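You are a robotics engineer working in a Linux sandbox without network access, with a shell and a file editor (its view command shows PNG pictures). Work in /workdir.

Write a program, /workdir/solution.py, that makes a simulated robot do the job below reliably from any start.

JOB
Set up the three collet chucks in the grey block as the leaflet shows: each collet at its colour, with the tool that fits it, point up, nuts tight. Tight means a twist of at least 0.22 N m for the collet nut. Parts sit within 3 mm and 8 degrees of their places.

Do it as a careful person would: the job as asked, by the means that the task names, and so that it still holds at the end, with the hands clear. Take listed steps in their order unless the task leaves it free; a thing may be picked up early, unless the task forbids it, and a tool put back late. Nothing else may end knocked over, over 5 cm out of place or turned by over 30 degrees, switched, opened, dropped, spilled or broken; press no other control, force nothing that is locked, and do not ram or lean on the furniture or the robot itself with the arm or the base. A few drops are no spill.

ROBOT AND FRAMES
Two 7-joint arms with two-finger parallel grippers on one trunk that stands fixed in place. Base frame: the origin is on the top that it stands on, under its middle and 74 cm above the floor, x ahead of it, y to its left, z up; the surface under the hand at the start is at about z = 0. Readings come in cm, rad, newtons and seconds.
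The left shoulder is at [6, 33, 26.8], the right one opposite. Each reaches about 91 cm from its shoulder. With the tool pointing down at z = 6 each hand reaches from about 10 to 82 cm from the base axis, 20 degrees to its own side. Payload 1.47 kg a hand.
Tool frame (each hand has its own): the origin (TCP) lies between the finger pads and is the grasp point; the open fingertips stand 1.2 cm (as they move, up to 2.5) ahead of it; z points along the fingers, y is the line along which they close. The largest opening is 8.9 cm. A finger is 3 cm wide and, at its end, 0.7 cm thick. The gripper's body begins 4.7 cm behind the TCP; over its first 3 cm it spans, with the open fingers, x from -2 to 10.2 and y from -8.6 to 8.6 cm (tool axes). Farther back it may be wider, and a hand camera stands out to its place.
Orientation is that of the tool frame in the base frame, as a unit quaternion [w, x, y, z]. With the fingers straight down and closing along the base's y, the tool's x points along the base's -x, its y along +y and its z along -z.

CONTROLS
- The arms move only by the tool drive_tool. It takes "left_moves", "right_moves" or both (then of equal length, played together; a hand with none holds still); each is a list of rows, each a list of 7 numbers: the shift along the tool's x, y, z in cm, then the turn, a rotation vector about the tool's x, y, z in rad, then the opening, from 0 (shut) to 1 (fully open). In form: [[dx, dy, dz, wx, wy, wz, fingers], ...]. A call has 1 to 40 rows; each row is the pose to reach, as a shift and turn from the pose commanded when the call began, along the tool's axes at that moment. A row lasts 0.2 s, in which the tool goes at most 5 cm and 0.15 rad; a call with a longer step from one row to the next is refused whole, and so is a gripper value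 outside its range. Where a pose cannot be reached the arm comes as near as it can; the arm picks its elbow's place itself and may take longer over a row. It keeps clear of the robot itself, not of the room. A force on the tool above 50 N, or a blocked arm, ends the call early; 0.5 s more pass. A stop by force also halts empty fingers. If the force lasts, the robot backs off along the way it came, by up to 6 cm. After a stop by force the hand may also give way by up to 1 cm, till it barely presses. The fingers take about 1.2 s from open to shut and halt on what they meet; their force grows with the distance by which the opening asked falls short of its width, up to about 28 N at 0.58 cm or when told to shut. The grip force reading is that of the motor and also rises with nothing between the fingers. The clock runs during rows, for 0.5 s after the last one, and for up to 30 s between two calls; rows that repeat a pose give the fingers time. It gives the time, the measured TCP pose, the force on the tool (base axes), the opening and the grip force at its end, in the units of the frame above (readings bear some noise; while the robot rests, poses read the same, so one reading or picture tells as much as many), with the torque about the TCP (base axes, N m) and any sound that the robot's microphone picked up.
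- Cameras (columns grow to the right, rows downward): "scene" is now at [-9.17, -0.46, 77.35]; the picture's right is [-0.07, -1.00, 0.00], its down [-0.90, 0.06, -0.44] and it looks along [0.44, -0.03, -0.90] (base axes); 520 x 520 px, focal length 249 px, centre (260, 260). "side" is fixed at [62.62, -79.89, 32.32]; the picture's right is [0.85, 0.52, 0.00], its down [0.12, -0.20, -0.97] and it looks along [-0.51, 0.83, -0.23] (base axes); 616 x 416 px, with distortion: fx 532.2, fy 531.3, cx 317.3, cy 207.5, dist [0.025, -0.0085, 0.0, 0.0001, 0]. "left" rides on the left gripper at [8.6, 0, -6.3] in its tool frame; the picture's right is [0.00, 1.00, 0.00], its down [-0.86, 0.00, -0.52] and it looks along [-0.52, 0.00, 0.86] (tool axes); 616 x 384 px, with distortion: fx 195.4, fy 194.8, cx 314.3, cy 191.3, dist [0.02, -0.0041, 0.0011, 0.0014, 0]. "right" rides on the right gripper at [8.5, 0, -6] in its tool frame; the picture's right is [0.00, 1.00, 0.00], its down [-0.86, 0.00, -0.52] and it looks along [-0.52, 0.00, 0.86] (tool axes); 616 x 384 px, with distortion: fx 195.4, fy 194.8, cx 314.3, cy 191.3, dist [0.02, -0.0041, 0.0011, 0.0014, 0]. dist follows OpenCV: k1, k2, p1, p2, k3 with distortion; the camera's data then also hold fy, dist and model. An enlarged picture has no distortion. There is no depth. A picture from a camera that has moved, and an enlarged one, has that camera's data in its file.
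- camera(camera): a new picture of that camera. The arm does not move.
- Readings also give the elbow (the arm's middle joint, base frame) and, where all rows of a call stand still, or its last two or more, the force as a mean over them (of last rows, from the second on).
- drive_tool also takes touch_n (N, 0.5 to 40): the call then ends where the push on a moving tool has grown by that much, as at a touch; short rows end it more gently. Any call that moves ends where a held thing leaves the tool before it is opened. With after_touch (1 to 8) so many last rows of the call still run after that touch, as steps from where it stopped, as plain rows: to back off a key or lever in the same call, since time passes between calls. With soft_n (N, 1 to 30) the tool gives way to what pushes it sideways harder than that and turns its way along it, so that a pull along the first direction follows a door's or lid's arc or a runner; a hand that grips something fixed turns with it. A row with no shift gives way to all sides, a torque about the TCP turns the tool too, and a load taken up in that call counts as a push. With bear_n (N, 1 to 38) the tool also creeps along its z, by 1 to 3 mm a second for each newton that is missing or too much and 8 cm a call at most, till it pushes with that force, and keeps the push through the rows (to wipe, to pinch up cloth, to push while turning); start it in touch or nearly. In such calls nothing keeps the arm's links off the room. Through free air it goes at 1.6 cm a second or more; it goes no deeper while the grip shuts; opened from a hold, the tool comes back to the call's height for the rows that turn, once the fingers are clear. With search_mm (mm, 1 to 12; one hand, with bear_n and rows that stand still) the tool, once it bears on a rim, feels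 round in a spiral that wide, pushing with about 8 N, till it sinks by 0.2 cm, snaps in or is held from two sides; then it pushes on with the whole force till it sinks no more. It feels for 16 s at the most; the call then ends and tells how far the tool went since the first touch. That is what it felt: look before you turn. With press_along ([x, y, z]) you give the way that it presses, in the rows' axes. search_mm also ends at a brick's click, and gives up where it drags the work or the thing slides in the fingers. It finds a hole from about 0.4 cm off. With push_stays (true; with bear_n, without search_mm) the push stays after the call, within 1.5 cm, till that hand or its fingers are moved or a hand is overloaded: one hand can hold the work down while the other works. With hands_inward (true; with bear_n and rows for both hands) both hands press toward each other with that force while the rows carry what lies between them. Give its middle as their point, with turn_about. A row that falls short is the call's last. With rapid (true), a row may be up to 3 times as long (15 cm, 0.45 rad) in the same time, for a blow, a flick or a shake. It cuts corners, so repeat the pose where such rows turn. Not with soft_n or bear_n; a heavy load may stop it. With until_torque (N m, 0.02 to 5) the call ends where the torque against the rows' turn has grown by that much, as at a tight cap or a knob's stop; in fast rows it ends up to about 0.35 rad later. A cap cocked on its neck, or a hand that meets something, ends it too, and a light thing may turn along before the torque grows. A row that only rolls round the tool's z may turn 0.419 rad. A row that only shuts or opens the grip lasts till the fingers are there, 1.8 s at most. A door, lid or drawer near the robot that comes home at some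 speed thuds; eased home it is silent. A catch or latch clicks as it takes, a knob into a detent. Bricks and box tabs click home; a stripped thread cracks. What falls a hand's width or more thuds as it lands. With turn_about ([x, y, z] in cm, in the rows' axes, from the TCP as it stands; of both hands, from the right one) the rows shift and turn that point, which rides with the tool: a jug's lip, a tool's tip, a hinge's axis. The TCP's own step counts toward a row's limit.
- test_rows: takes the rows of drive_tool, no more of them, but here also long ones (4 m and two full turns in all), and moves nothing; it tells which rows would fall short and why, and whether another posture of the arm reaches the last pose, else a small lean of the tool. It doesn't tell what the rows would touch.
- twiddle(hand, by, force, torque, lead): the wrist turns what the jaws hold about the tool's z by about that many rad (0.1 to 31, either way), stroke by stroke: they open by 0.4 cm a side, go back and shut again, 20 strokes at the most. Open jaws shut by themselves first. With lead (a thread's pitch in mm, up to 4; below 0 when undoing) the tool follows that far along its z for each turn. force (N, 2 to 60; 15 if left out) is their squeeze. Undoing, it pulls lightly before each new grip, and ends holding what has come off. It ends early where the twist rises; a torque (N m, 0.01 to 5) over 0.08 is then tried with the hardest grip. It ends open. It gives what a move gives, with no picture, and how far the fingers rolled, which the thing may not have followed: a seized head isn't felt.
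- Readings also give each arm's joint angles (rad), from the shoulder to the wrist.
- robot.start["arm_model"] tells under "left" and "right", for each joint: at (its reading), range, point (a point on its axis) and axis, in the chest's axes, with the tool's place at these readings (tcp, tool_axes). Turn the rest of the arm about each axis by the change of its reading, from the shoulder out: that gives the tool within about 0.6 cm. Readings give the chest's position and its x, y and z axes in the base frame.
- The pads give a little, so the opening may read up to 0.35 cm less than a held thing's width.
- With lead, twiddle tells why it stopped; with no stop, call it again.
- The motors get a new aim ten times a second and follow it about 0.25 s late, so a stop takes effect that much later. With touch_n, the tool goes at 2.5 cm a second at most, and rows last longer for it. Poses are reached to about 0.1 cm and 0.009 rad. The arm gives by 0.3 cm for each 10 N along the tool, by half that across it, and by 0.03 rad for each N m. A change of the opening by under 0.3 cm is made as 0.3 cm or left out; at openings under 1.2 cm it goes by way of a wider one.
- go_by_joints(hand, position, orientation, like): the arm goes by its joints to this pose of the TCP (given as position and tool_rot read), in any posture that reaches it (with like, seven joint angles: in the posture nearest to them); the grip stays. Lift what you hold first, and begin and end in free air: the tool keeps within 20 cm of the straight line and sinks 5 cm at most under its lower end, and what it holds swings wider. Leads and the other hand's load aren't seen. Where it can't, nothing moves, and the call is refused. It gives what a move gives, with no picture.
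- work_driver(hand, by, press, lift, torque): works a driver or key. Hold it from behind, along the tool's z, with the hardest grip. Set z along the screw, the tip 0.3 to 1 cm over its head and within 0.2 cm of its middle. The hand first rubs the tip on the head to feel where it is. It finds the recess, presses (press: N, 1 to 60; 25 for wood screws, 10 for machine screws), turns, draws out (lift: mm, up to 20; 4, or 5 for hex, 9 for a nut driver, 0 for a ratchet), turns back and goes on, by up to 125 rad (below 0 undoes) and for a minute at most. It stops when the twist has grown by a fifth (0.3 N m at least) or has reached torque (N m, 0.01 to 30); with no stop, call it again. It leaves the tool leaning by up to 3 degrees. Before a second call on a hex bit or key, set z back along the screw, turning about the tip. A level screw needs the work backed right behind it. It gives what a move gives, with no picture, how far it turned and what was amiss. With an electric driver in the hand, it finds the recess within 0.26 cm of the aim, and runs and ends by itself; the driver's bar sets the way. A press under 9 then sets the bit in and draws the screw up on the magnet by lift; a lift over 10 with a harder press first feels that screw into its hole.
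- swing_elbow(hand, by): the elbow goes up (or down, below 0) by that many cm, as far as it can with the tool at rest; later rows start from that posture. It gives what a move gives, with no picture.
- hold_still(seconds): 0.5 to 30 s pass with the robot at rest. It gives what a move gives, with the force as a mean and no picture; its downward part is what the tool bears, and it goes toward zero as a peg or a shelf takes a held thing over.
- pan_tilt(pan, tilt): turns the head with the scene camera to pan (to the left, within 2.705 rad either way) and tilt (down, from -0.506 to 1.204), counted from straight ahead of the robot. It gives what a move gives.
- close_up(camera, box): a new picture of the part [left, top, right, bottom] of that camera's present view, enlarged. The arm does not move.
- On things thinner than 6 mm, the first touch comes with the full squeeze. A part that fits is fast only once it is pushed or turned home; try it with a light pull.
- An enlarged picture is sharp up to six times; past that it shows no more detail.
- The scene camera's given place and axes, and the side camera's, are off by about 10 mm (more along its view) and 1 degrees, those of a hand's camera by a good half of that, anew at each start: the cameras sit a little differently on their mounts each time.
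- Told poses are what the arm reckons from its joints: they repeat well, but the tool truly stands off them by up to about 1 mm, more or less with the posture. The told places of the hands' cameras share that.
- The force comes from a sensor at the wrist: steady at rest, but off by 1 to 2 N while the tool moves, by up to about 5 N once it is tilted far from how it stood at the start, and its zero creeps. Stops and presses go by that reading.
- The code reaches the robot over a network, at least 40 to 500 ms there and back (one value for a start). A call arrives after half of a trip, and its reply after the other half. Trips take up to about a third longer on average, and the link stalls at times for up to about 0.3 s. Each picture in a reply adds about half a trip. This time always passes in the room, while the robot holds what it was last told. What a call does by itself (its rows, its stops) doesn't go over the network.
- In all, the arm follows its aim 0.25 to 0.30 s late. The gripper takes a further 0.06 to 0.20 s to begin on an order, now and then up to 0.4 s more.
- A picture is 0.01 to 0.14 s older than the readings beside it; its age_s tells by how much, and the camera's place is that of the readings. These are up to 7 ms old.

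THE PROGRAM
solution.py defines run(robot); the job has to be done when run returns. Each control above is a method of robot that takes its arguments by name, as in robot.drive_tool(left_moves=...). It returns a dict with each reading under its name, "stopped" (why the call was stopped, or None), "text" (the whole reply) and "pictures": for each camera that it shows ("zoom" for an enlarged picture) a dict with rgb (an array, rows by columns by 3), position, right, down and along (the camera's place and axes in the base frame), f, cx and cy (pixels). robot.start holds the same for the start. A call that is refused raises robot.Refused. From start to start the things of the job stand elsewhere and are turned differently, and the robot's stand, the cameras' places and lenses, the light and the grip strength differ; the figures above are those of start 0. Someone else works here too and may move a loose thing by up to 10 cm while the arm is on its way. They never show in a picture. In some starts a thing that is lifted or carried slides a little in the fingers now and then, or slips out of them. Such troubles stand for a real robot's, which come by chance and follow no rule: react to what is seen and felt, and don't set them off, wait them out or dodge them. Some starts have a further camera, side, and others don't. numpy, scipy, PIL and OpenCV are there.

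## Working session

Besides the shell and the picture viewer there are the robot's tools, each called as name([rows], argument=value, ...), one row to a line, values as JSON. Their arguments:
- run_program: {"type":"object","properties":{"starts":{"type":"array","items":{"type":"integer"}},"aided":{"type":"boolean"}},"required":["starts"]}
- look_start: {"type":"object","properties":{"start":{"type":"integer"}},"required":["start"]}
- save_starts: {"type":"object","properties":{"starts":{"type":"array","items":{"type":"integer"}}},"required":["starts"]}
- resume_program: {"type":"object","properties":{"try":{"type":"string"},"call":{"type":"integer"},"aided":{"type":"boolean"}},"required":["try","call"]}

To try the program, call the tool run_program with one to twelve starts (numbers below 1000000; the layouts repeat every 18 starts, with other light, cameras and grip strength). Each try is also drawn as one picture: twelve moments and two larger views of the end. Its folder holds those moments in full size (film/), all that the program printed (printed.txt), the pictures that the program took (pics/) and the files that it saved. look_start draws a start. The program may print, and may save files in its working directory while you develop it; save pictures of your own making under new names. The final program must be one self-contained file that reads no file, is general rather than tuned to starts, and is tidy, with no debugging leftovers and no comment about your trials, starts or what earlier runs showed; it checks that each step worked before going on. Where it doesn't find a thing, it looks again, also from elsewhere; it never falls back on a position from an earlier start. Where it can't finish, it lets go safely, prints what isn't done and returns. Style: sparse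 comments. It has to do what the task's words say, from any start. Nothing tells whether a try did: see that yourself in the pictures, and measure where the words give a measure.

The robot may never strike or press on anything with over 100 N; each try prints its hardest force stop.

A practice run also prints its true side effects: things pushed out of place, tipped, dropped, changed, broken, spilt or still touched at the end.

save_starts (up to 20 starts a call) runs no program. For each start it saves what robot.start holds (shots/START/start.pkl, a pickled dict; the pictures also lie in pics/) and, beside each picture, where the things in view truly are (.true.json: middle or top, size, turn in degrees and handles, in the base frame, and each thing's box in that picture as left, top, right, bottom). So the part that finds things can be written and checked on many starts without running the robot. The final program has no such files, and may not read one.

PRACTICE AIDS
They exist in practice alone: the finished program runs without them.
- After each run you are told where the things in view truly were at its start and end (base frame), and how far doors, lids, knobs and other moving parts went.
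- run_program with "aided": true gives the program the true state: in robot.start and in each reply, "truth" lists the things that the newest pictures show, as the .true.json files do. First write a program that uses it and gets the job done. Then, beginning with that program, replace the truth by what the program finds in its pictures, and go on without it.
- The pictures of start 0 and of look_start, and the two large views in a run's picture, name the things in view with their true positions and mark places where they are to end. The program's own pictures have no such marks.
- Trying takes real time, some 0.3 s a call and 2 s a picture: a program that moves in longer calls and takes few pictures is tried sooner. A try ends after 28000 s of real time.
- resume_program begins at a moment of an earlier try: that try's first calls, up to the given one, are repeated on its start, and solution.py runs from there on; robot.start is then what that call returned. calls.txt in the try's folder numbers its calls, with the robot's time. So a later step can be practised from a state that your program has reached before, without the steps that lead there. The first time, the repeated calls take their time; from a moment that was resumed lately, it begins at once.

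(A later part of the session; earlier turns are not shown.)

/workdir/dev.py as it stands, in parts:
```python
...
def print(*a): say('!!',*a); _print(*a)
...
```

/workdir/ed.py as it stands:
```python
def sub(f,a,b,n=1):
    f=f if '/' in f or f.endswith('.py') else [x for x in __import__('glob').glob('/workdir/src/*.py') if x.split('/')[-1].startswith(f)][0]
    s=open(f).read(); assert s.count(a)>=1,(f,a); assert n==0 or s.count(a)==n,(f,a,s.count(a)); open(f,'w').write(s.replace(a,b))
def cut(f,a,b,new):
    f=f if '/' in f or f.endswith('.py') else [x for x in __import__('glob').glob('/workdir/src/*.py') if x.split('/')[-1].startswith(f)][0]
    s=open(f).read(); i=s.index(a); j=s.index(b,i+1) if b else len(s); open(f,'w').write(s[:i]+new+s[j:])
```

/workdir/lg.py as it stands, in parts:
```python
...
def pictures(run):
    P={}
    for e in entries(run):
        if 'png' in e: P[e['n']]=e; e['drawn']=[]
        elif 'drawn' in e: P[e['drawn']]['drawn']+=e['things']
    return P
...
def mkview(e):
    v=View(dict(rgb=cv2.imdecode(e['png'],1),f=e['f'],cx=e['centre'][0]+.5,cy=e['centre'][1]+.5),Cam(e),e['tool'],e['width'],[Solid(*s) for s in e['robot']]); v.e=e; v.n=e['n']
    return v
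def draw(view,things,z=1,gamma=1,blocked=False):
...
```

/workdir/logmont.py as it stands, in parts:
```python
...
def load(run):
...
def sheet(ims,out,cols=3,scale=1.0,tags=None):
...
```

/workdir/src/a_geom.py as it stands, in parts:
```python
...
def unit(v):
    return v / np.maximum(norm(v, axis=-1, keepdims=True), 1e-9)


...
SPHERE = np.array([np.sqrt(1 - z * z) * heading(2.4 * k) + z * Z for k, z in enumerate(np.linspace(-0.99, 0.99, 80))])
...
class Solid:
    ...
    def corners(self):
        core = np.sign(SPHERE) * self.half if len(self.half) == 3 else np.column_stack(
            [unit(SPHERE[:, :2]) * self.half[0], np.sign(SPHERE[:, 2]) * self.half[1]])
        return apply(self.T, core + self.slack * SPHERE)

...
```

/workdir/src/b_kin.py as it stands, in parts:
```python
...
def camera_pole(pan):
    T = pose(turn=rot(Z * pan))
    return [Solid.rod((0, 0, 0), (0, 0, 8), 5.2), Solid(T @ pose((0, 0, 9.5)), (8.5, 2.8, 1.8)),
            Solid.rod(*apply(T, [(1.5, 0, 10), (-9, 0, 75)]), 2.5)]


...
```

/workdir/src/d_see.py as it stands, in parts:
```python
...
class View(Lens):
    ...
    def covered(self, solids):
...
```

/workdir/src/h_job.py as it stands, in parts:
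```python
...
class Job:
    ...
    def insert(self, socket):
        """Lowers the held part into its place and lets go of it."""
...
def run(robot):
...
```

View /workdir/v/a.png

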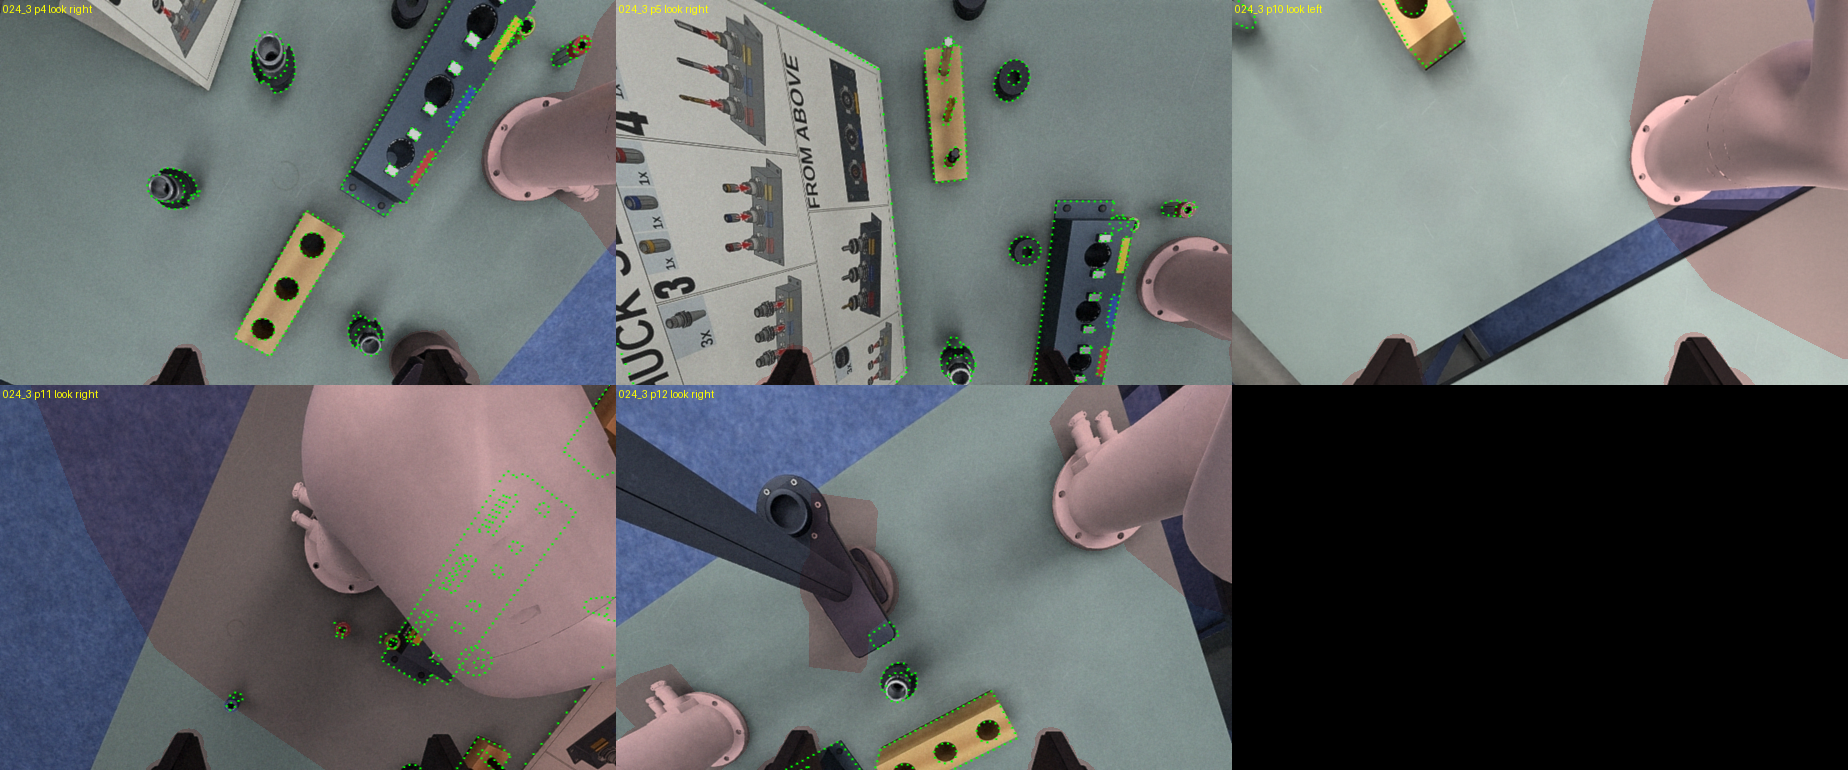

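```bash
cd /workdir; python3 - <<'E'
from ed import *
sub('a_','''[unit(SPHERE[:, :2]) * self.half[0], np.sign(SPHERE[:, 2]) * self.half[1]])''','''[unit(SPHERE[:, :2]) * self.half[0], np.clip(1.6 * SPHERE[:, 2], -1, 1) * self.half[1]])''')
E
cat > /tmp/p.py <<'E'
import sys; sys.path.insert(0,'/workdir')
from lg import *
ims=[]
for run,n in(('024_3',12),('024_2',12),('024_2',16),('024_6',12),('024_8',12),('024_1',11)):
    s=int(run.split('_')[1]); d=pickle.load(open(f'/workdir/shots/{s}/start.pkl','rb')); print(run,d['head pan, tilt'],d['pictures']['scene']['position'])
    v=mkview(pictures(run)[n]); v.blocked=v.covered(camera_pole(0)); ims.append(draw(v,[],blocked=True,gamma=.7))
sheet(ims,'/workdir/v/a.png',3)
E
python3 /tmp/p.py
```

```text
024_3 [-0.646, 1.068] [-10.2   -4.37  77.7 ]
024_2 [-0.319, 1.051] [-8.99 -2.33 77.82]
024_2 [-0.319, 1.051] [-8.99 -2.33 77.82]
024_6 [-0.204, 1.143] [-9.51 -1.35 77.17]
024_8 [-0.223, 0.956] [-8.1  -1.8  78.56]
024_1 [0.201, 1.141] [-9.49  1.32 77.19]
```

View /workdir/v/a.png

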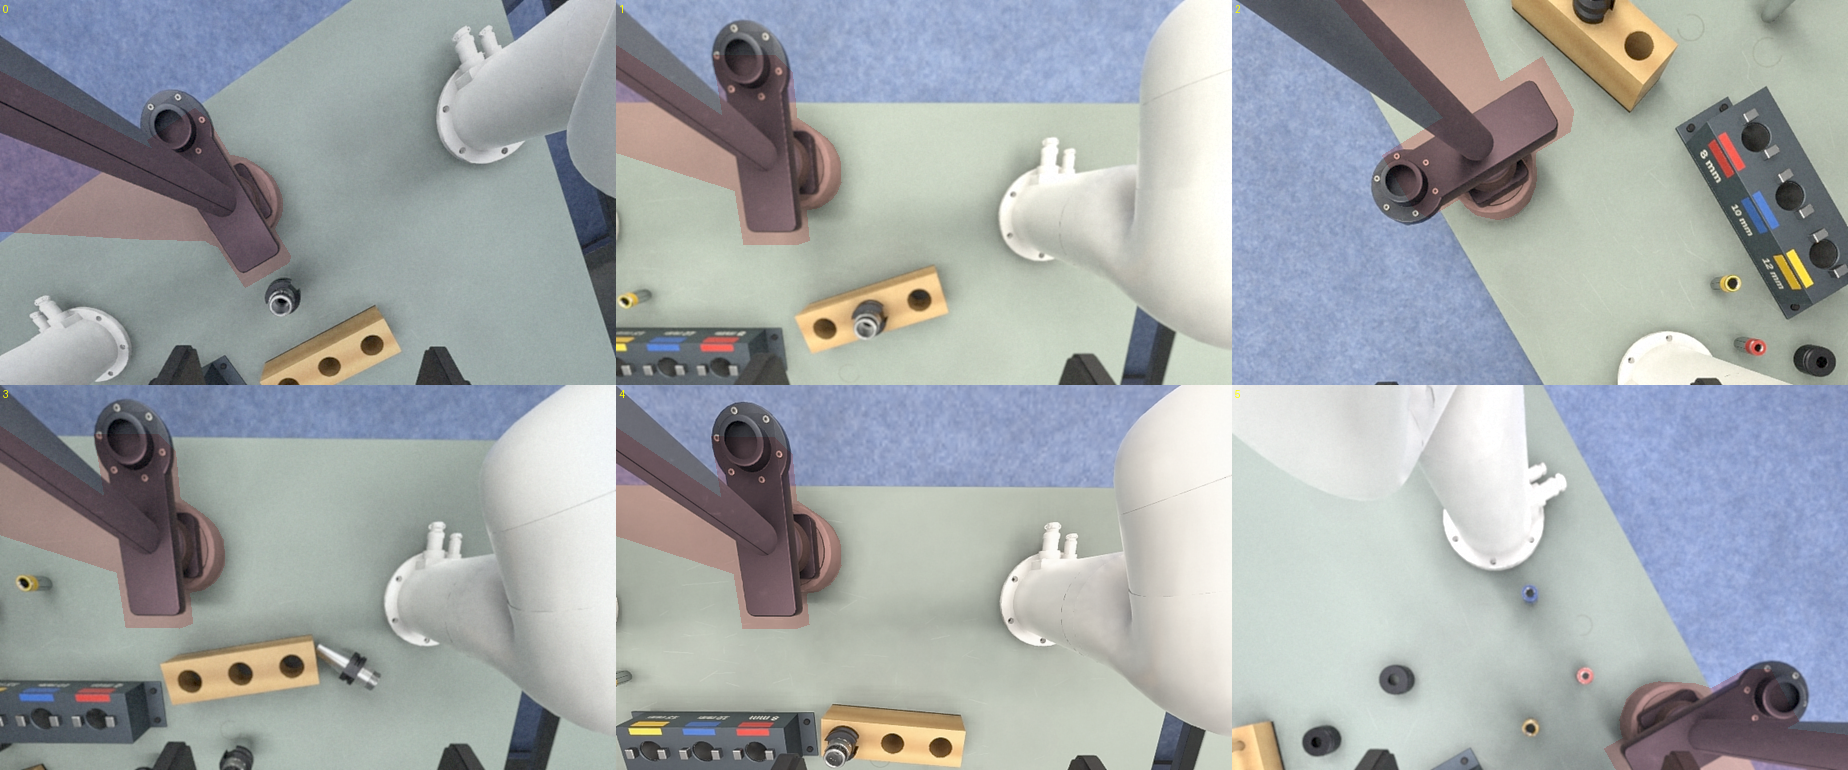

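```bash
cd /workdir; ls; wc -l src/*; cat build.sh
```

```text
__pycache__
build.sh
cal.pkl
col.pkl
dbg.py
dev.py
dev_old.py
ed.py
fing.pkl
g1.py
g10.py
g11.py
g12.py
g13.py
g14.py
g15.py
g16.py
g2.py
g3.py
g4.py
g5.py
g6.py
g7.py
g8.py
g9.py
lg.py
logmont.py
lst.py
m0.py
m1.py
m1b.py
m2.py
m3.py
mont.py
mounts.pkl
off.py
only_survey.py
pics
ro.py
runs
shots
solution.py
src
start0
t1.py
t2.py
t3.py
v
x_base.py
  138 src/a_geom.py
  102 src/b_kin.py
  319 src/c_hand.py
  157 src/d_see.py
  126 src/e_shapes.py
  220 src/f_fit.py
  195 src/g_world.py
  484 src/h_job.py
 1741 total
#!/bin/bash
# build.sh [extra files...] -> solution.py
cd /workdir; cat src/*.py "$@" > solution.py; python3 -m py_compile solution.py && wc -l solution.py
```

```bash
cd /workdir; cat src/a_geom.py src/b_kin.py src/c_hand.py
```

```text
"""Sets up the three collet chucks in the grey block: chucks, collets, tools, nuts (cm, rad, N)."""
import itertools
from collections import namedtuple

import cv2
import numpy as np
from scipy.ndimage import gaussian_filter1d
from scipy.optimize import least_squares
from scipy.spatial.transform import Rotation


class Trouble(Exception):
    """A step did not work out."""


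# ---------------------------------------------------------------- poses and solids

X, Y, Z = np.eye(3)
rad = np.radians
norm = np.linalg.norm


def unit(v):
    return v / np.maximum(norm(v, axis=-1, keepdims=True), 1e-9)


def wrap(angle, period=2 * np.pi):
    return (angle + period / 2) % period - period / 2


def rot(vector):
    return Rotation.from_rotvec(vector).as_matrix()


def rotvec(matrix):
    return Rotation.from_matrix(matrix).as_rotvec()


def pose(at=(0, 0, 0), turn=np.eye(3)):
    T = np.eye(4)
    T[:3, :3], T[:3, 3] = turn, at
    return T


def inverse(T):
    return pose(-T[:3, 3] @ T[:3, :3], T[:3, :3].T)


def apply(T, points):
    return np.asarray(points, float) @ T[:3, :3].T + T[:3, 3]


def shifted(T, by):
    return pose(T[:3, 3] + by, T[:3, :3])


def turned(T, vector, about):
    R = rot(vector)
    return pose(about + R @ (T[:3, 3] - about), R @ T[:3, :3])


def swing(a, b):
    """The shortest rotation vector that takes direction a to direction b."""
    normal = np.cross(a, b)
    return (unit(normal) if norm(normal) > 1e-6 else unit(np.cross(a, X + 2 * Y))) * np.arctan2(norm(normal), a @ b)


def angle_between(a, b):
    return np.arccos(np.clip(unit(a) @ unit(b), -1, 1))


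def bearing(v):
    return np.arctan2(v[1], v[0])


def heading(angle):
    return np.array([np.cos(angle), np.sin(angle), 0])


def facing(yaw, pitch=0):
    """Fingers down, the camera looking towards yaw; a positive pitch raises the camera's side."""
    return rot(Z * yaw) @ np.diag([-1.0, 1, -1]) @ rot(Y * pitch)


def between(A, B, step, turn):
    """Poses along the straight way from A (left out) to B."""
    shift, spin = B[:3, 3] - A[:3, 3], rotvec(A[:3, :3].T @ B[:3, :3])
    n = max(1, int(np.ceil(max(norm(shift) / step, norm(spin) / turn))))
    return [pose(A[:3, 3] + shift * k / n, A[:3, :3] @ rot(spin * k / n)) for k in range(1, n + 1)]


SPHERE = np.array([np.sqrt(1 - z * z) * heading(2.4 * k) + z * Z for k, z in enumerate(np.linspace(-0.99, 0.99, 80))])


def around(point, radius):
    return point + radius * SPHERE


class Solid:
    """A box (three half sizes) or a cylinder (radius, half length) to keep clear of."""

    def __init__(self, T, half, slack=0.0):
        self.T, self.back, self.half, self.slack = T, inverse(T), np.array(half, float), slack

    @classmethod
    def rod(cls, a, b, radius, slack=0.0):
        a, b = np.array(a, float), np.array(b, float)
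        return cls(pose((a + b) / 2, rot(swing(Z, unit(b - a)))), (radius, norm(b - a) / 2), slack)

    @classmethod
    def ball(cls, centre, radius):
        return cls(pose(centre), (0, 0, 0), radius)

    def corners(self):
        core = np.sign(SPHERE) * self.half if len(self.half) == 3 else np.column_stack(
            [unit(SPHERE[:, :2]) * self.half[0], np.clip(1.6 * SPHERE[:, 2], -1, 1) * self.half[1]])
        return apply(self.T, core + self.slack * SPHERE)

    def distance(self, points):
        p = np.abs(apply(self.back, points))
        if len(self.half) == 2:
            p = np.stack([np.hypot(p[..., 0], p[..., 1]), p[..., 2]], -1)
        p -= self.half
        return norm(np.maximum(p, 0), axis=-1) + np.minimum(p.max(-1), 0) - self.slack


def clearance(centres, radii, solids):
    """The smallest gap between balls (..., n, 3) and the solids, for each leading index."""
    gap = np.full(centres.shape[:-2], 20.0)
    flat = centres.reshape(-1, 3)
    sizes = np.broadcast_to(radii, centres.shape[:-1]).ravel()
    for solid in solids:
        near = np.flatnonzero(norm(flat - solid.T[:3, 3], axis=1) - sizes < norm(solid.half) + solid.slack + 5)
        if len(near):
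            gaps = np.full(len(flat), 20.0)
            gaps[near] = solid.distance(flat[near]) - sizes[near]
            gap = np.minimum(gap, gaps.reshape(centres.shape[:-1]).min(-1))
    return gap


# ---------------------------------------------------------------- the robot's shape

OPENING = 8.88


def camera_pole(pan):
    T = pose(turn=rot(Z * pan))
    return [Solid.rod((0, 0, 0), (0, 0, 8), 5.2), Solid(T @ pose((0, 0, 9.5)), (8.5, 2.8, 1.8)),
            Solid.rod(*apply(T, [(1.5, 0, 10), (-9, 0, 75)]), 2.5)]


def tip_reach(width):
    """How far the fingertips stand ahead of the TCP at this opening."""
    return np.sqrt(5.5 ** 2 - (width / 2 - 0.9) ** 2) - 2.99


def gripper_balls(width):
    """Rows of x, y, z, radius in the tool frame that fill the fingers, the body and the camera."""
    tip, pad = tip_reach(width), width / 2
    lever = np.arccos((pad - 0.9) / 5.5) - 0.55
    knuckle = np.array([3.5 + 4.4 * np.cos(lever), -9.1 + 4.4 * np.sin(lever)])
    hinge = np.array([pad + 2.6, tip - 6.1])
    side = [(x, pad + 0.35, tip - z, 0.35) for x in (-1.15, -0.4, 0.4, 1.15) for z in (0.35, 1.0)]
    side += [(x, pad + 0.55, tip - z, 0.55) for x in (-0.95, 0, 0.95) for z in (1.9, 2.8, 3.6)]
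    side += [(0, pad + 1.2, tip - 4.6, 1.1), (0, *hinge, 1.2), (0, *knuckle, 1.1), (0, *(knuckle + hinge) / 2, 1.1),
             (0, *(knuckle + (3.5, -9.1)) / 2, 1.2), (0, 3, -6.7, 2.1), (0, 2.2, -9.5, 3.0), (0, 0.8, -13, 4.0)]
    middle = [(0, 0, -6.7, 2.1), (-3.8, 0, -10.5, 1.8), (9.0, 0, -7.0, 2.3), (6.3, 0, -9.5, 1.4), (0, 0, -17, 4.4)]
    return np.array(side + [(x, -y, z, r) for x, y, z, r in side] + middle)


class Chain:
    """Kinematics of one arm; every method takes many postures (rows of joint angles) at once."""

    def __init__(self, model, chest):
        self.zero = np.array(model["at"])
        self.low, self.high = np.array(model["range"]).T
        self.points, self.axes = apply(chest, model["point"]), np.array(model["axis"]) @ chest[:3, :3].T
        self.axes = unit(self.axes)
        self.tool = chest @ pose(model["tcp"], Rotation.from_matrix(np.transpose(model["tool_axes"])).as_matrix())
        self.cross = np.array([np.cross(np.eye(3), a) for a in self.axes])
        shoulder, upper, elbow, wrist = self.points[[1, 2, 3, 5]]
        bend = wrist + self.axes[4] * ((elbow - wrist) @ self.axes[4])
        neck = self.tool[:3, 3] - 24.7 * self.tool[:3, 2]
        balls = [(1, shoulder, 10.0), (2, upper, 6.0), (2, (shoulder + upper) / 2, 5.5), (3, elbow, 7.0)]
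        balls += [(4, bend + (wrist - bend) * k, 5.0) for k in (0.15, 0.35, 0.55, 0.75)]
        balls += [(4, wrist, 5.5), (5, neck, 5.5), (5, (neck + wrist) / 2, 5.5), (5, neck + 4 * self.tool[:3, 2], 4.8)]
        self.link, self.centres, self.radii = (np.array(c) for c in zip(*balls))
        self.base = shoulder * (1, 1, 0)
        self.column = [Solid.rod(self.base, self.base + top * Z, radius)
                       for top, radius in ((1, 6.35), (4, 5.9), (9, 5.3), (31, 4.7))]
        self.column.append(Solid(pose(self.base + (-7.5, 0, 3)), (3.5, 2.5, 3)))

    def links(self, q):
        R, t = np.broadcast_to(np.eye(3), (len(q), 3, 3)), np.zeros((len(q), 3))
        sin, cos = np.sin(q - self.zero)[..., None, None], np.cos(q - self.zero)[..., None, None]
        turns, shifts = [], []
        for j, (K, point) in enumerate(zip(self.cross, self.points)):
            joint = np.eye(3) + sin[:, j] * K + (1 - cos[:, j]) * (K @ K)
            t = t + R @ point
            R = R @ joint
            t = t - R @ point
            turns.append(R)
            shifts.append(t)
        return np.stack(turns, 1), np.stack(shifts, 1)

    def tools(self, q, links=None):
        R, t = links or self.links(q)
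        T = np.tile(np.eye(4), (len(q), 1, 1))
        T[:, :3, :3], T[:, :3, 3] = R[:, 6] @ self.tool[:3, :3], R[:, 6] @ self.tool[:3, 3] + t[:, 6]
        return T

    def balls(self, q):
        R, t = self.links(q)
        return np.einsum("bkij,kj->bki", R[:, self.link], self.centres) + t[:, self.link]

    def solve(self, q, goals, rounds):
        """Least-motion inverse kinematics. Gives the postures and what they miss the goals by."""
        for k in range(rounds + 1):
            R, t = self.links(q)
            T = self.tools(q, (R, t))
            miss = np.hstack([(goals[..., :3, 3] - T[:, :3, 3]) / 20,
                              rotvec(goals[..., :3, :3] @ T[:, :3, :3].transpose(0, 2, 1))])
            if k == rounds:
                return q, 20 * norm(miss, axis=1)
            axes = np.einsum("bkij,kj->bki", R, self.axes)
            levers = T[:, None, :3, 3] - np.einsum("bkij,kj->bki", R, self.points) - t
            J = np.concatenate([np.cross(axes, levers) / 20, axes], 2)
            step = (J @ np.linalg.solve(J.transpose(0, 2, 1) @ J + 0.002 * np.eye(6), miss[..., None]))[..., 0]
            q = np.clip(q + step / np.maximum(1, np.abs(step).max(1, keepdims=True) / 0.5), self.low, self.high)

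    def margin(self, q):
        return np.minimum(q - self.low, self.high - q).min(-1)

    def seeds(self, goal):
        """Starting postures: elbow up and swung to either side, wrist both ways."""
        azimuth = bearing(goal[:3, 3] - 20 * goal[:3, 2] - self.base) * np.sign(self.axes[0, 2])
        same_way = np.sign(self.axes[0, 2] * self.axes[2, 2])
        return np.clip([(azimuth + elbow, -0.2, -elbow * same_way, 2.2, flip, bend, spin)
                        for elbow in (0, -0.8, 0.8) for flip, bend in ((0, 1.2), (2.2, -0.8), (-2.2, -0.8))
                        for spin in (-2, 0, 2)], self.low, self.high)


# ---------------------------------------------------------------- moving a hand

class Route:
    """Tool poses to follow, the cost of choosing them, and whatever the caller wants back."""

    def __init__(self, cost, *poses, tag=None):
        self.cost, self.poses, self.tag = cost, poses, tag

    def steps(self, n=4):
        out = [self.poses[0]]
        for A, B in zip(self.poses, self.poses[1:]):
            shift, spin = B[:3, 3] - A[:3, 3], rotvec(A[:3, :3].T @ B[:3, :3])
            out += [pose(A[:3, 3] + shift * k / n, A[:3, :3] @ rot(spin * k / n)) for k in range(1, n + 1)]
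        return np.array(out)


def place_balls(T, balls):
    return np.einsum("...ij,kj->...ki", T[..., :3, :3], balls[:, :3]) + T[..., None, :3, 3]


class Hand:
    def __init__(self, robot, name, shared):
        start = robot.start
        self.robot, self.name, self.shared = robot, name, shared
        self.chain = Chain(start["arm_model"][name], pose(start["chest position"], np.transpose(start["chest axes"])))
        self.pole = camera_pole(start["head pan, tilt"][0])
        self.other, self.load = None, np.zeros((0, 4))
        self.aim = self.T
        self.opening = 0.0 if start[name + "_grip_force"] > 10 else min(1.0, self.width / OPENING)
        self.camera = Camera(self)

    @property
    def T(self):
        w, x, y, z = self.shared[self.name + "_tool_rot"]
        return pose(self.shared[self.name + "_position"], Rotation.from_quat([x, y, z, w]).as_matrix())

    q = property(lambda self: np.array(self.shared[self.name + "_joint angles"], float))
    width = property(lambda self: self.shared[self.name + "_width"])
    force = property(lambda self: np.array(self.shared[self.name + "_ft_force"], float))
    torque = property(lambda self: np.array(self.shared[self.name + "_torque"], float))

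    def call(self, control, /, **arguments):
        reply = getattr(self.robot, control)(**arguments)
        self.shared.update(reply)
        return reply

    def rows(self, poses):
        back = inverse(self.aim)
        return [[*map(float, D[:3, 3]), *map(float, rotvec(D[:3, :3])), float(self.opening)]
                for D in (back @ T for T in poses)]

    def drive(self, poses, **options):
        """Plays the poses as rows. Gives the reply of the last call."""
        while True:
            count = next((k for k, T in enumerate(poses[:40])
                          if k and norm(rotvec(self.aim[:3, :3].T @ T[:3, :3])) > 2.4), 40)
            part, poses = poses[:count], poses[count:]
            reply = self.call("drive_tool", **{self.name + "_moves": self.rows(part)}, **options)
            off = inverse(part[-1]) @ self.T
            self.arrived = not reply["stopped"] and norm(off[:3, 3]) < 0.6 and norm(rotvec(off[:3, :3])) < 0.05
            exact = self.arrived and norm(off[:3, 3]) < 0.15 and not {"bear_n", "soft_n"} & set(options)
            self.aim = part[-1] @ pose(0.2 * off[:3, 3], rot(0.2 * rotvec(off[:3, :3]))) if exact else self.T
            if not poses or not self.arrived:
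                return reply

    def move(self, *goals, step=3.0, turn=0.12, **options):
        """Goes straight from goal to goal and comes to rest."""
        poses = []
        for A, B in zip((self.aim,) + goals, goals):
            poses += between(A, B, step, turn)
        return self.drive(poses + [goals[-1]] * 2, **options)

    def set_gap(self, width, **options):
        self.opening = float(np.clip(width / OPENING, 0, 1))
        return self.drive([self.aim] * 3, **options)

    def rest(self, seconds=0.5):
        return self.call("hold_still", seconds=seconds)

    def test(self, poses):
        return self.robot.test_rows(**{self.name + "_moves": self.rows(poses)})["text"]

    def in_reach(self, poses):
        keep = np.unique(np.linspace(0, len(poses) - 1, min(len(poses), 20)).round().astype(int))
        return "every row is in reach" in self.test([poses[k] for k in keep])

    def arm(self, links=8):
        centres = self.chain.balls(self.q[None])[0]
        return self.chain.column + [Solid.ball(c, r + 1) for c, r in zip(centres[:links], self.chain.radii)]

    def body(self):
        """This arm and hand as solids for the other one to keep clear of."""
        balls = gripper_balls(self.width)
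        balls = np.vstack([balls[balls[:, 3] > 1.1], [0, 0, 0, max(3.0, self.width / 2 + 1.5)], self.load])
        return self.arm(None) + [Solid.ball(apply(self.T, ball[:3]), ball[3] + 1) for ball in balls]

    def hand_gap(self, T, solids, width, loaded=True):
        """Room to spare round the hand at poses T; the bulky parts ask for more than the fingertips."""
        balls = gripper_balls(width)
        balls[:, 3] += np.where(balls[:, 3] < 0.6, 0, np.where(balls[:, 3] < 1.5, 0.2, 0.5))
        balls = np.vstack([balls, self.load]) if loaded else balls
        centres = place_balls(T, balls)
        return np.minimum(clearance(centres, balls[:, 3], solids), (centres[..., 2] - balls[:, 3]).min(-1))

    def self_gap(self, T, width):
        balls = gripper_balls(width)
        return clearance(place_balls(T, balls), balls[:, 3], self.chain.column + self.pole + self.other.body())

    def arm_gap(self, q, solids):
        """Room to spare round the arm's links."""
        chain = self.chain
        centres, radii = chain.balls(q), chain.radii
        room = clearance(centres[:, 1:], radii[1:], solids + self.pole + self.other.body())
        room = np.minimum(room, (centres[..., 2] - radii).min(1))
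        own = clearance(centres[:, 5:], radii[5:], chain.column)
        balls = gripper_balls(OPENING)[-5:]
        hand = np.concatenate([place_balls(chain.tools(q), balls), centres[:, 7:]], 1)
        gaps = norm(hand[:, :, None] - centres[:, None, :3], axis=-1) - radii[:3]
        fold = (gaps - np.concatenate([balls[:, 3], radii[7:]])[:, None]).min((1, 2))
        return np.minimum(np.minimum(room, own), fold + 2) - 1.5

    def follow(self, q, paths):
        """The postures that the arm takes along paths (n, steps, 4, 4), and which paths it keeps to."""
        postures, kept = [], np.ones(len(q), bool)
        for k in range(paths.shape[1]):
            after, miss = self.chain.solve(q, paths[:, k], 3)
            kept &= (miss < 0.4) & (np.abs(after - q).max(1) < 0.7) & (self.chain.margin(after) > min(0.06, self.chain.margin(self.q) - 0.02))
            q = after
            postures.append(q)
        return np.stack(postures, 1), kept

    def posture_cost(self, Q, solids):
        """Cost of postures (n, steps, 7) near the work; infinite where the arm has no room."""
        gap = self.arm_gap(Q.reshape(-1, 7), solids).reshape(Q.shape[:2]).min(1)
        elbow = self.chain.balls(Q[:, -1])[:, 3, 2]
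        return (np.where(gap > 0, 0.2 * np.maximum(0, 4 - gap), np.inf) + 0.02 * np.maximum(0, 50 - elbow)
                + 4 * np.maximum(0, 0.5 - self.chain.margin(Q).min(1))
                + 2 * np.maximum(0, 0.5 - np.abs(Q[..., 5]).min(1)) + 4 * (Q[:, -1, 5] < 0))

    def arc(self, B, height, long_way):
        """Up, round the arm's base at that height, and down to B."""
        A, base = self.aim, self.chain.base
        a, b = A[:3, 3] - base, B[:3, 3] - base
        spin = wrap(bearing(B[:3, 1]) - bearing(A[:3, 1]))
        spin -= long_way * 2 * np.pi * np.sign(spin)
        lean = rotvec(A[:3, :3].T @ rot(-spin * Z) @ B[:3, :3])
        s = np.linspace(0, 1, 25)[1:, None]
        azimuth = bearing(a) + s * (bearing(b) - bearing(a))
        radius = np.hypot(*a[:2]) * (1 - s) + np.hypot(*b[:2]) * s
        radius += np.maximum(0, 27 - radius) * np.sin(np.pi * s) * min(1, norm(a - b) / 25)
        za, zb = max(a[2], height), max(b[2], height)
        middle = np.tile(np.eye(4), (len(s), 1, 1))
        middle[:, :3, :3] = rot(s * spin * Z) @ A[:3, :3] @ rot(s * lean)
        middle[:, :3, 3] = base + np.hstack([radius * np.cos(azimuth), radius * np.sin(azimuth), za + s * (zb - za)])
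        return np.array([shifted(A, Z * (za - a[2]) * k / 4) for k in range(1, 5)] + list(middle)
                        + [shifted(B, Z * (zb - b[2]) * k / 4) for k in range(3, -1, -1)])

    def straight_plans(self, routes, solids, near):
        """Ways to the routes that keep the arm's present posture."""
        here = self.hand_gap(self.aim, solids, self.width)
        tried = []
        for route, long_way in itertools.product(routes, (0, 1)):
            end = self.hand_gap(route.poses[0], solids, self.width)
            low = min(self.aim[2, 3], route.poses[0][2, 3])
            for height in low + np.array([0, 3, 6, 10, 15, 22, 30]):
                path = self.arc(route.poses[0], height, long_way)
                gap = self.hand_gap(path, solids, self.width)
                if gap.min() > min(1.5, here, end) - 0.1 and gap[8:24].min() > min(1.5, 0.3 * norm(path[-1] - self.aim)):
                    tried.append((route, path, 0.01 * (height - low)))
                    break
        if not tried:
            return []
        paths = np.array([np.concatenate([path, route.steps()]) for route, path, _ in tried])
        Q, kept = self.follow(np.tile(self.q, (len(tried), 1)), paths)
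        plans = []
        for k in np.flatnonzero(kept):
            route, path, cost = tried[k]
            transit = Q[k, :len(path)]
            if self.arm_gap(transit, solids).min() > min(0, self.arm_gap(self.q[None], solids)[0] - 0.3):
                cost += route.cost + self.posture_cost(Q[k, None, len(path):], near)[0]
                plans.append((cost + 0.1 * np.abs(np.diff(transit, axis=0)).sum(), route, path))
        return plans

    def joint_plans(self, routes, near):
        """Postures from which the routes can be followed."""
        seeds = [np.vstack([self.q, self.chain.seeds(route.poses[-1])]) for route in routes]
        which = np.repeat(np.arange(len(routes)), len(seeds[0]))
        paths = np.array([route.steps()[::-1] for route in routes])[which]
        q, miss = self.chain.solve(np.vstack(seeds), paths[:, 0], 30)
        good = np.flatnonzero((miss < 0.1) & (self.chain.margin(q) > 0.06))
        if not len(good):
            return []
        Q, kept = self.follow(q[good], paths[good])
        cost = self.posture_cost(Q[:, ::-1], near) + 0.1 * np.abs(Q[:, -1] - self.q).sum(1) + np.where(kept, 0, np.inf)
        plans = []
        for k, route in enumerate(routes):
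            mine = np.flatnonzero(which[good] == k)
            plans += [(route.cost + cost[j], route, Q[j, -1]) for j in mine[np.argsort(cost[mine])][:2]]
        return plans

    def joint_way(self, goal, solids):
        """Postures that lead from here to the goal posture through free air."""
        def gap(q):
            T = self.chain.tools(q)
            return np.minimum(np.minimum(self.hand_gap(T, solids, self.width) - 1.5, self.self_gap(T, self.width) - 2.2),
                              self.arm_gap(q, solids))

        def free(a, b):
            way = np.linspace(a, b, 3 + int(np.abs(b - a).max() / 0.07))
            moved = [np.abs(way - end).max(1) for end in (start, goal)]
            leeway = [min(0, g) - 0.3 + 4 * m for g, m in zip(ends, moved)]
            return (gap(way) > np.minimum(0.5, np.minimum(*leeway))).all()

        start = self.q
        ends = gap(np.array([start, goal]))
        if free(start, goal):
            return [goal]
        rng = np.random.default_rng(0)
        both = np.array([start, goal])
        for rise in (6, 14, 24):
            raised = np.array([shifted(T, Z * rise) for T in self.chain.tools(both)])
            a, b = self.chain.solve(both, raised, 15)[0]
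            if free(a, b) and free(start, a) and free(b, goal):
                return [a, b, goal]
        for spread in (0.3, 0.6, 1.0, 1.4):
            vias = start + rng.uniform(0.2, 0.8, (80, 1)) * (goal - start) + rng.normal(0, spread, (80, 7))
            vias = vias[self.chain.margin(vias) > 0.15]
            vias = vias[gap(vias) > 2] if len(vias) else vias
            for via in sorted(vias, key=lambda v: norm(v - start) + norm(v - goal))[:15]:
                if free(start, via) and free(via, goal):
                    return [via, goal]
        return None

    def go_by_joints(self, goal, T, solids):
        way = self.joint_way(goal, solids)
        if way is None:
            return False
        postures = []
        for a, b in zip([self.q] + way, way):
            postures += list(np.linspace(a, b, 2 + int(np.abs(b - a)[:6].max() / 1.1))[1:])
        for q, target in zip(postures, list(self.chain.tools(np.array(postures)))[:-1] + [T]):
            x, y, z, w = Rotation.from_matrix(target[:3, :3]).as_quat()
            try:
                reply = self.call("go_by_joints", hand=self.name, position=target[:3, 3].tolist(),
                                  orientation=[float(v) for v in (w, x, y, z)], like=q.tolist())
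            except self.robot.Refused:
                return False
            if reply["stopped"] or norm(self.T[:3, 3] - target[:3, 3]) > 0.5:
                self.aim = self.T
                raise Trouble(f"the {self.name} arm was stopped on its way: {reply['stopped']}")
            self.aim = target
        self.rest()
        return True

    def screen(self, routes, near, width):
        """The routes on which the hand itself has room, cheapest first."""
        if not routes:
            return []
        steps = np.array([route.steps(2) for route in routes])
        room = self.hand_gap(steps, near, width, loaded=False).min(1)
        own = self.self_gap(steps, width).min(1)
        out = [Route(route.cost + 1.5 * max(0, 0.8 - r) + 1.5 * max(0, 3.2 - o), *route.poses, tag=route.tag)
               for route, r, o in zip(routes, room, own) if r > 0.08 and o > 1.6]
        return sorted(out, key=lambda route: route.cost)

    def go(self, routes, solids, near=None, width=None, batches=8):
        """Moves to the first pose of the best route that can be followed, and gives that route (or None).

        solids are avoided on the way there, near (by default the same) along the route itself."""
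        near = solids if near is None else near
        routes = self.screen(routes, near, self.width if width is None else width)
        for first in range(0, min(len(routes), 16 * batches), 16):
            batch = routes[first:first + 16]
            refused = []
            for _ in range(3):
                origin = self.q
                batch = [route for route in batch if route not in refused]
                if not batch:
                    break
                plans = self.straight_plans(batch if len(self.load) else batch[:6], solids, near)
                if not (len(self.load) and any(cost < 10 for cost, _, _ in plans)):
                    plans += [(cost + 0.3, route, q) for cost, route, q in self.joint_plans(batch, near)]
                for cost, route, way in sorted(plans, key=lambda plan: plan[0]):
                    if not np.isfinite(cost) or route in refused:
                        continue
                    if way.ndim > 1:
                        if not self.in_reach(list(way) + list(route.poses)):
                            continue
                        reply = self.drive(thinned(self.aim, way))
                        if reply["stopped"]:
                            raise Trouble(f"the {self.name} hand was stopped on its way: {reply['stopped']}")
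                        if self.arrived:
                            return route
                    elif len(route.poses) > 1 and "no clear posture" in self.test(route.poses[-1:]):
                        refused.append(route)
                    elif self.go_by_joints(way, route.poses[0], solids):
                        if len(route.poses) == 1 or self.in_reach(route.poses[1:]):
                            return route
                        refused.append(route)
                    if np.abs(self.q - origin).max() > 0.02:
                        break
                else:
                    break
        return None


def thinned(start, path, step=3.5, turn=0.13):
    """Rows of an even pace along a finely drawn path, ending at rest."""
    fine = [T for A, B in zip([start] + list(path), path) for T in between(A, B, step / 4, turn / 4)]
    rows, last = [], start
    for T, following in zip(fine, fine[1:]):
        off = inverse(last) @ following
        ease = min(1.0, 0.4 + 0.3 * len(rows))
        if norm(off[:3, 3]) > ease * step or norm(rotvec(off[:3, :3])) > ease * turn:
            rows.append(T)
            last = T
    return rows + [path[-1]] * 3
```

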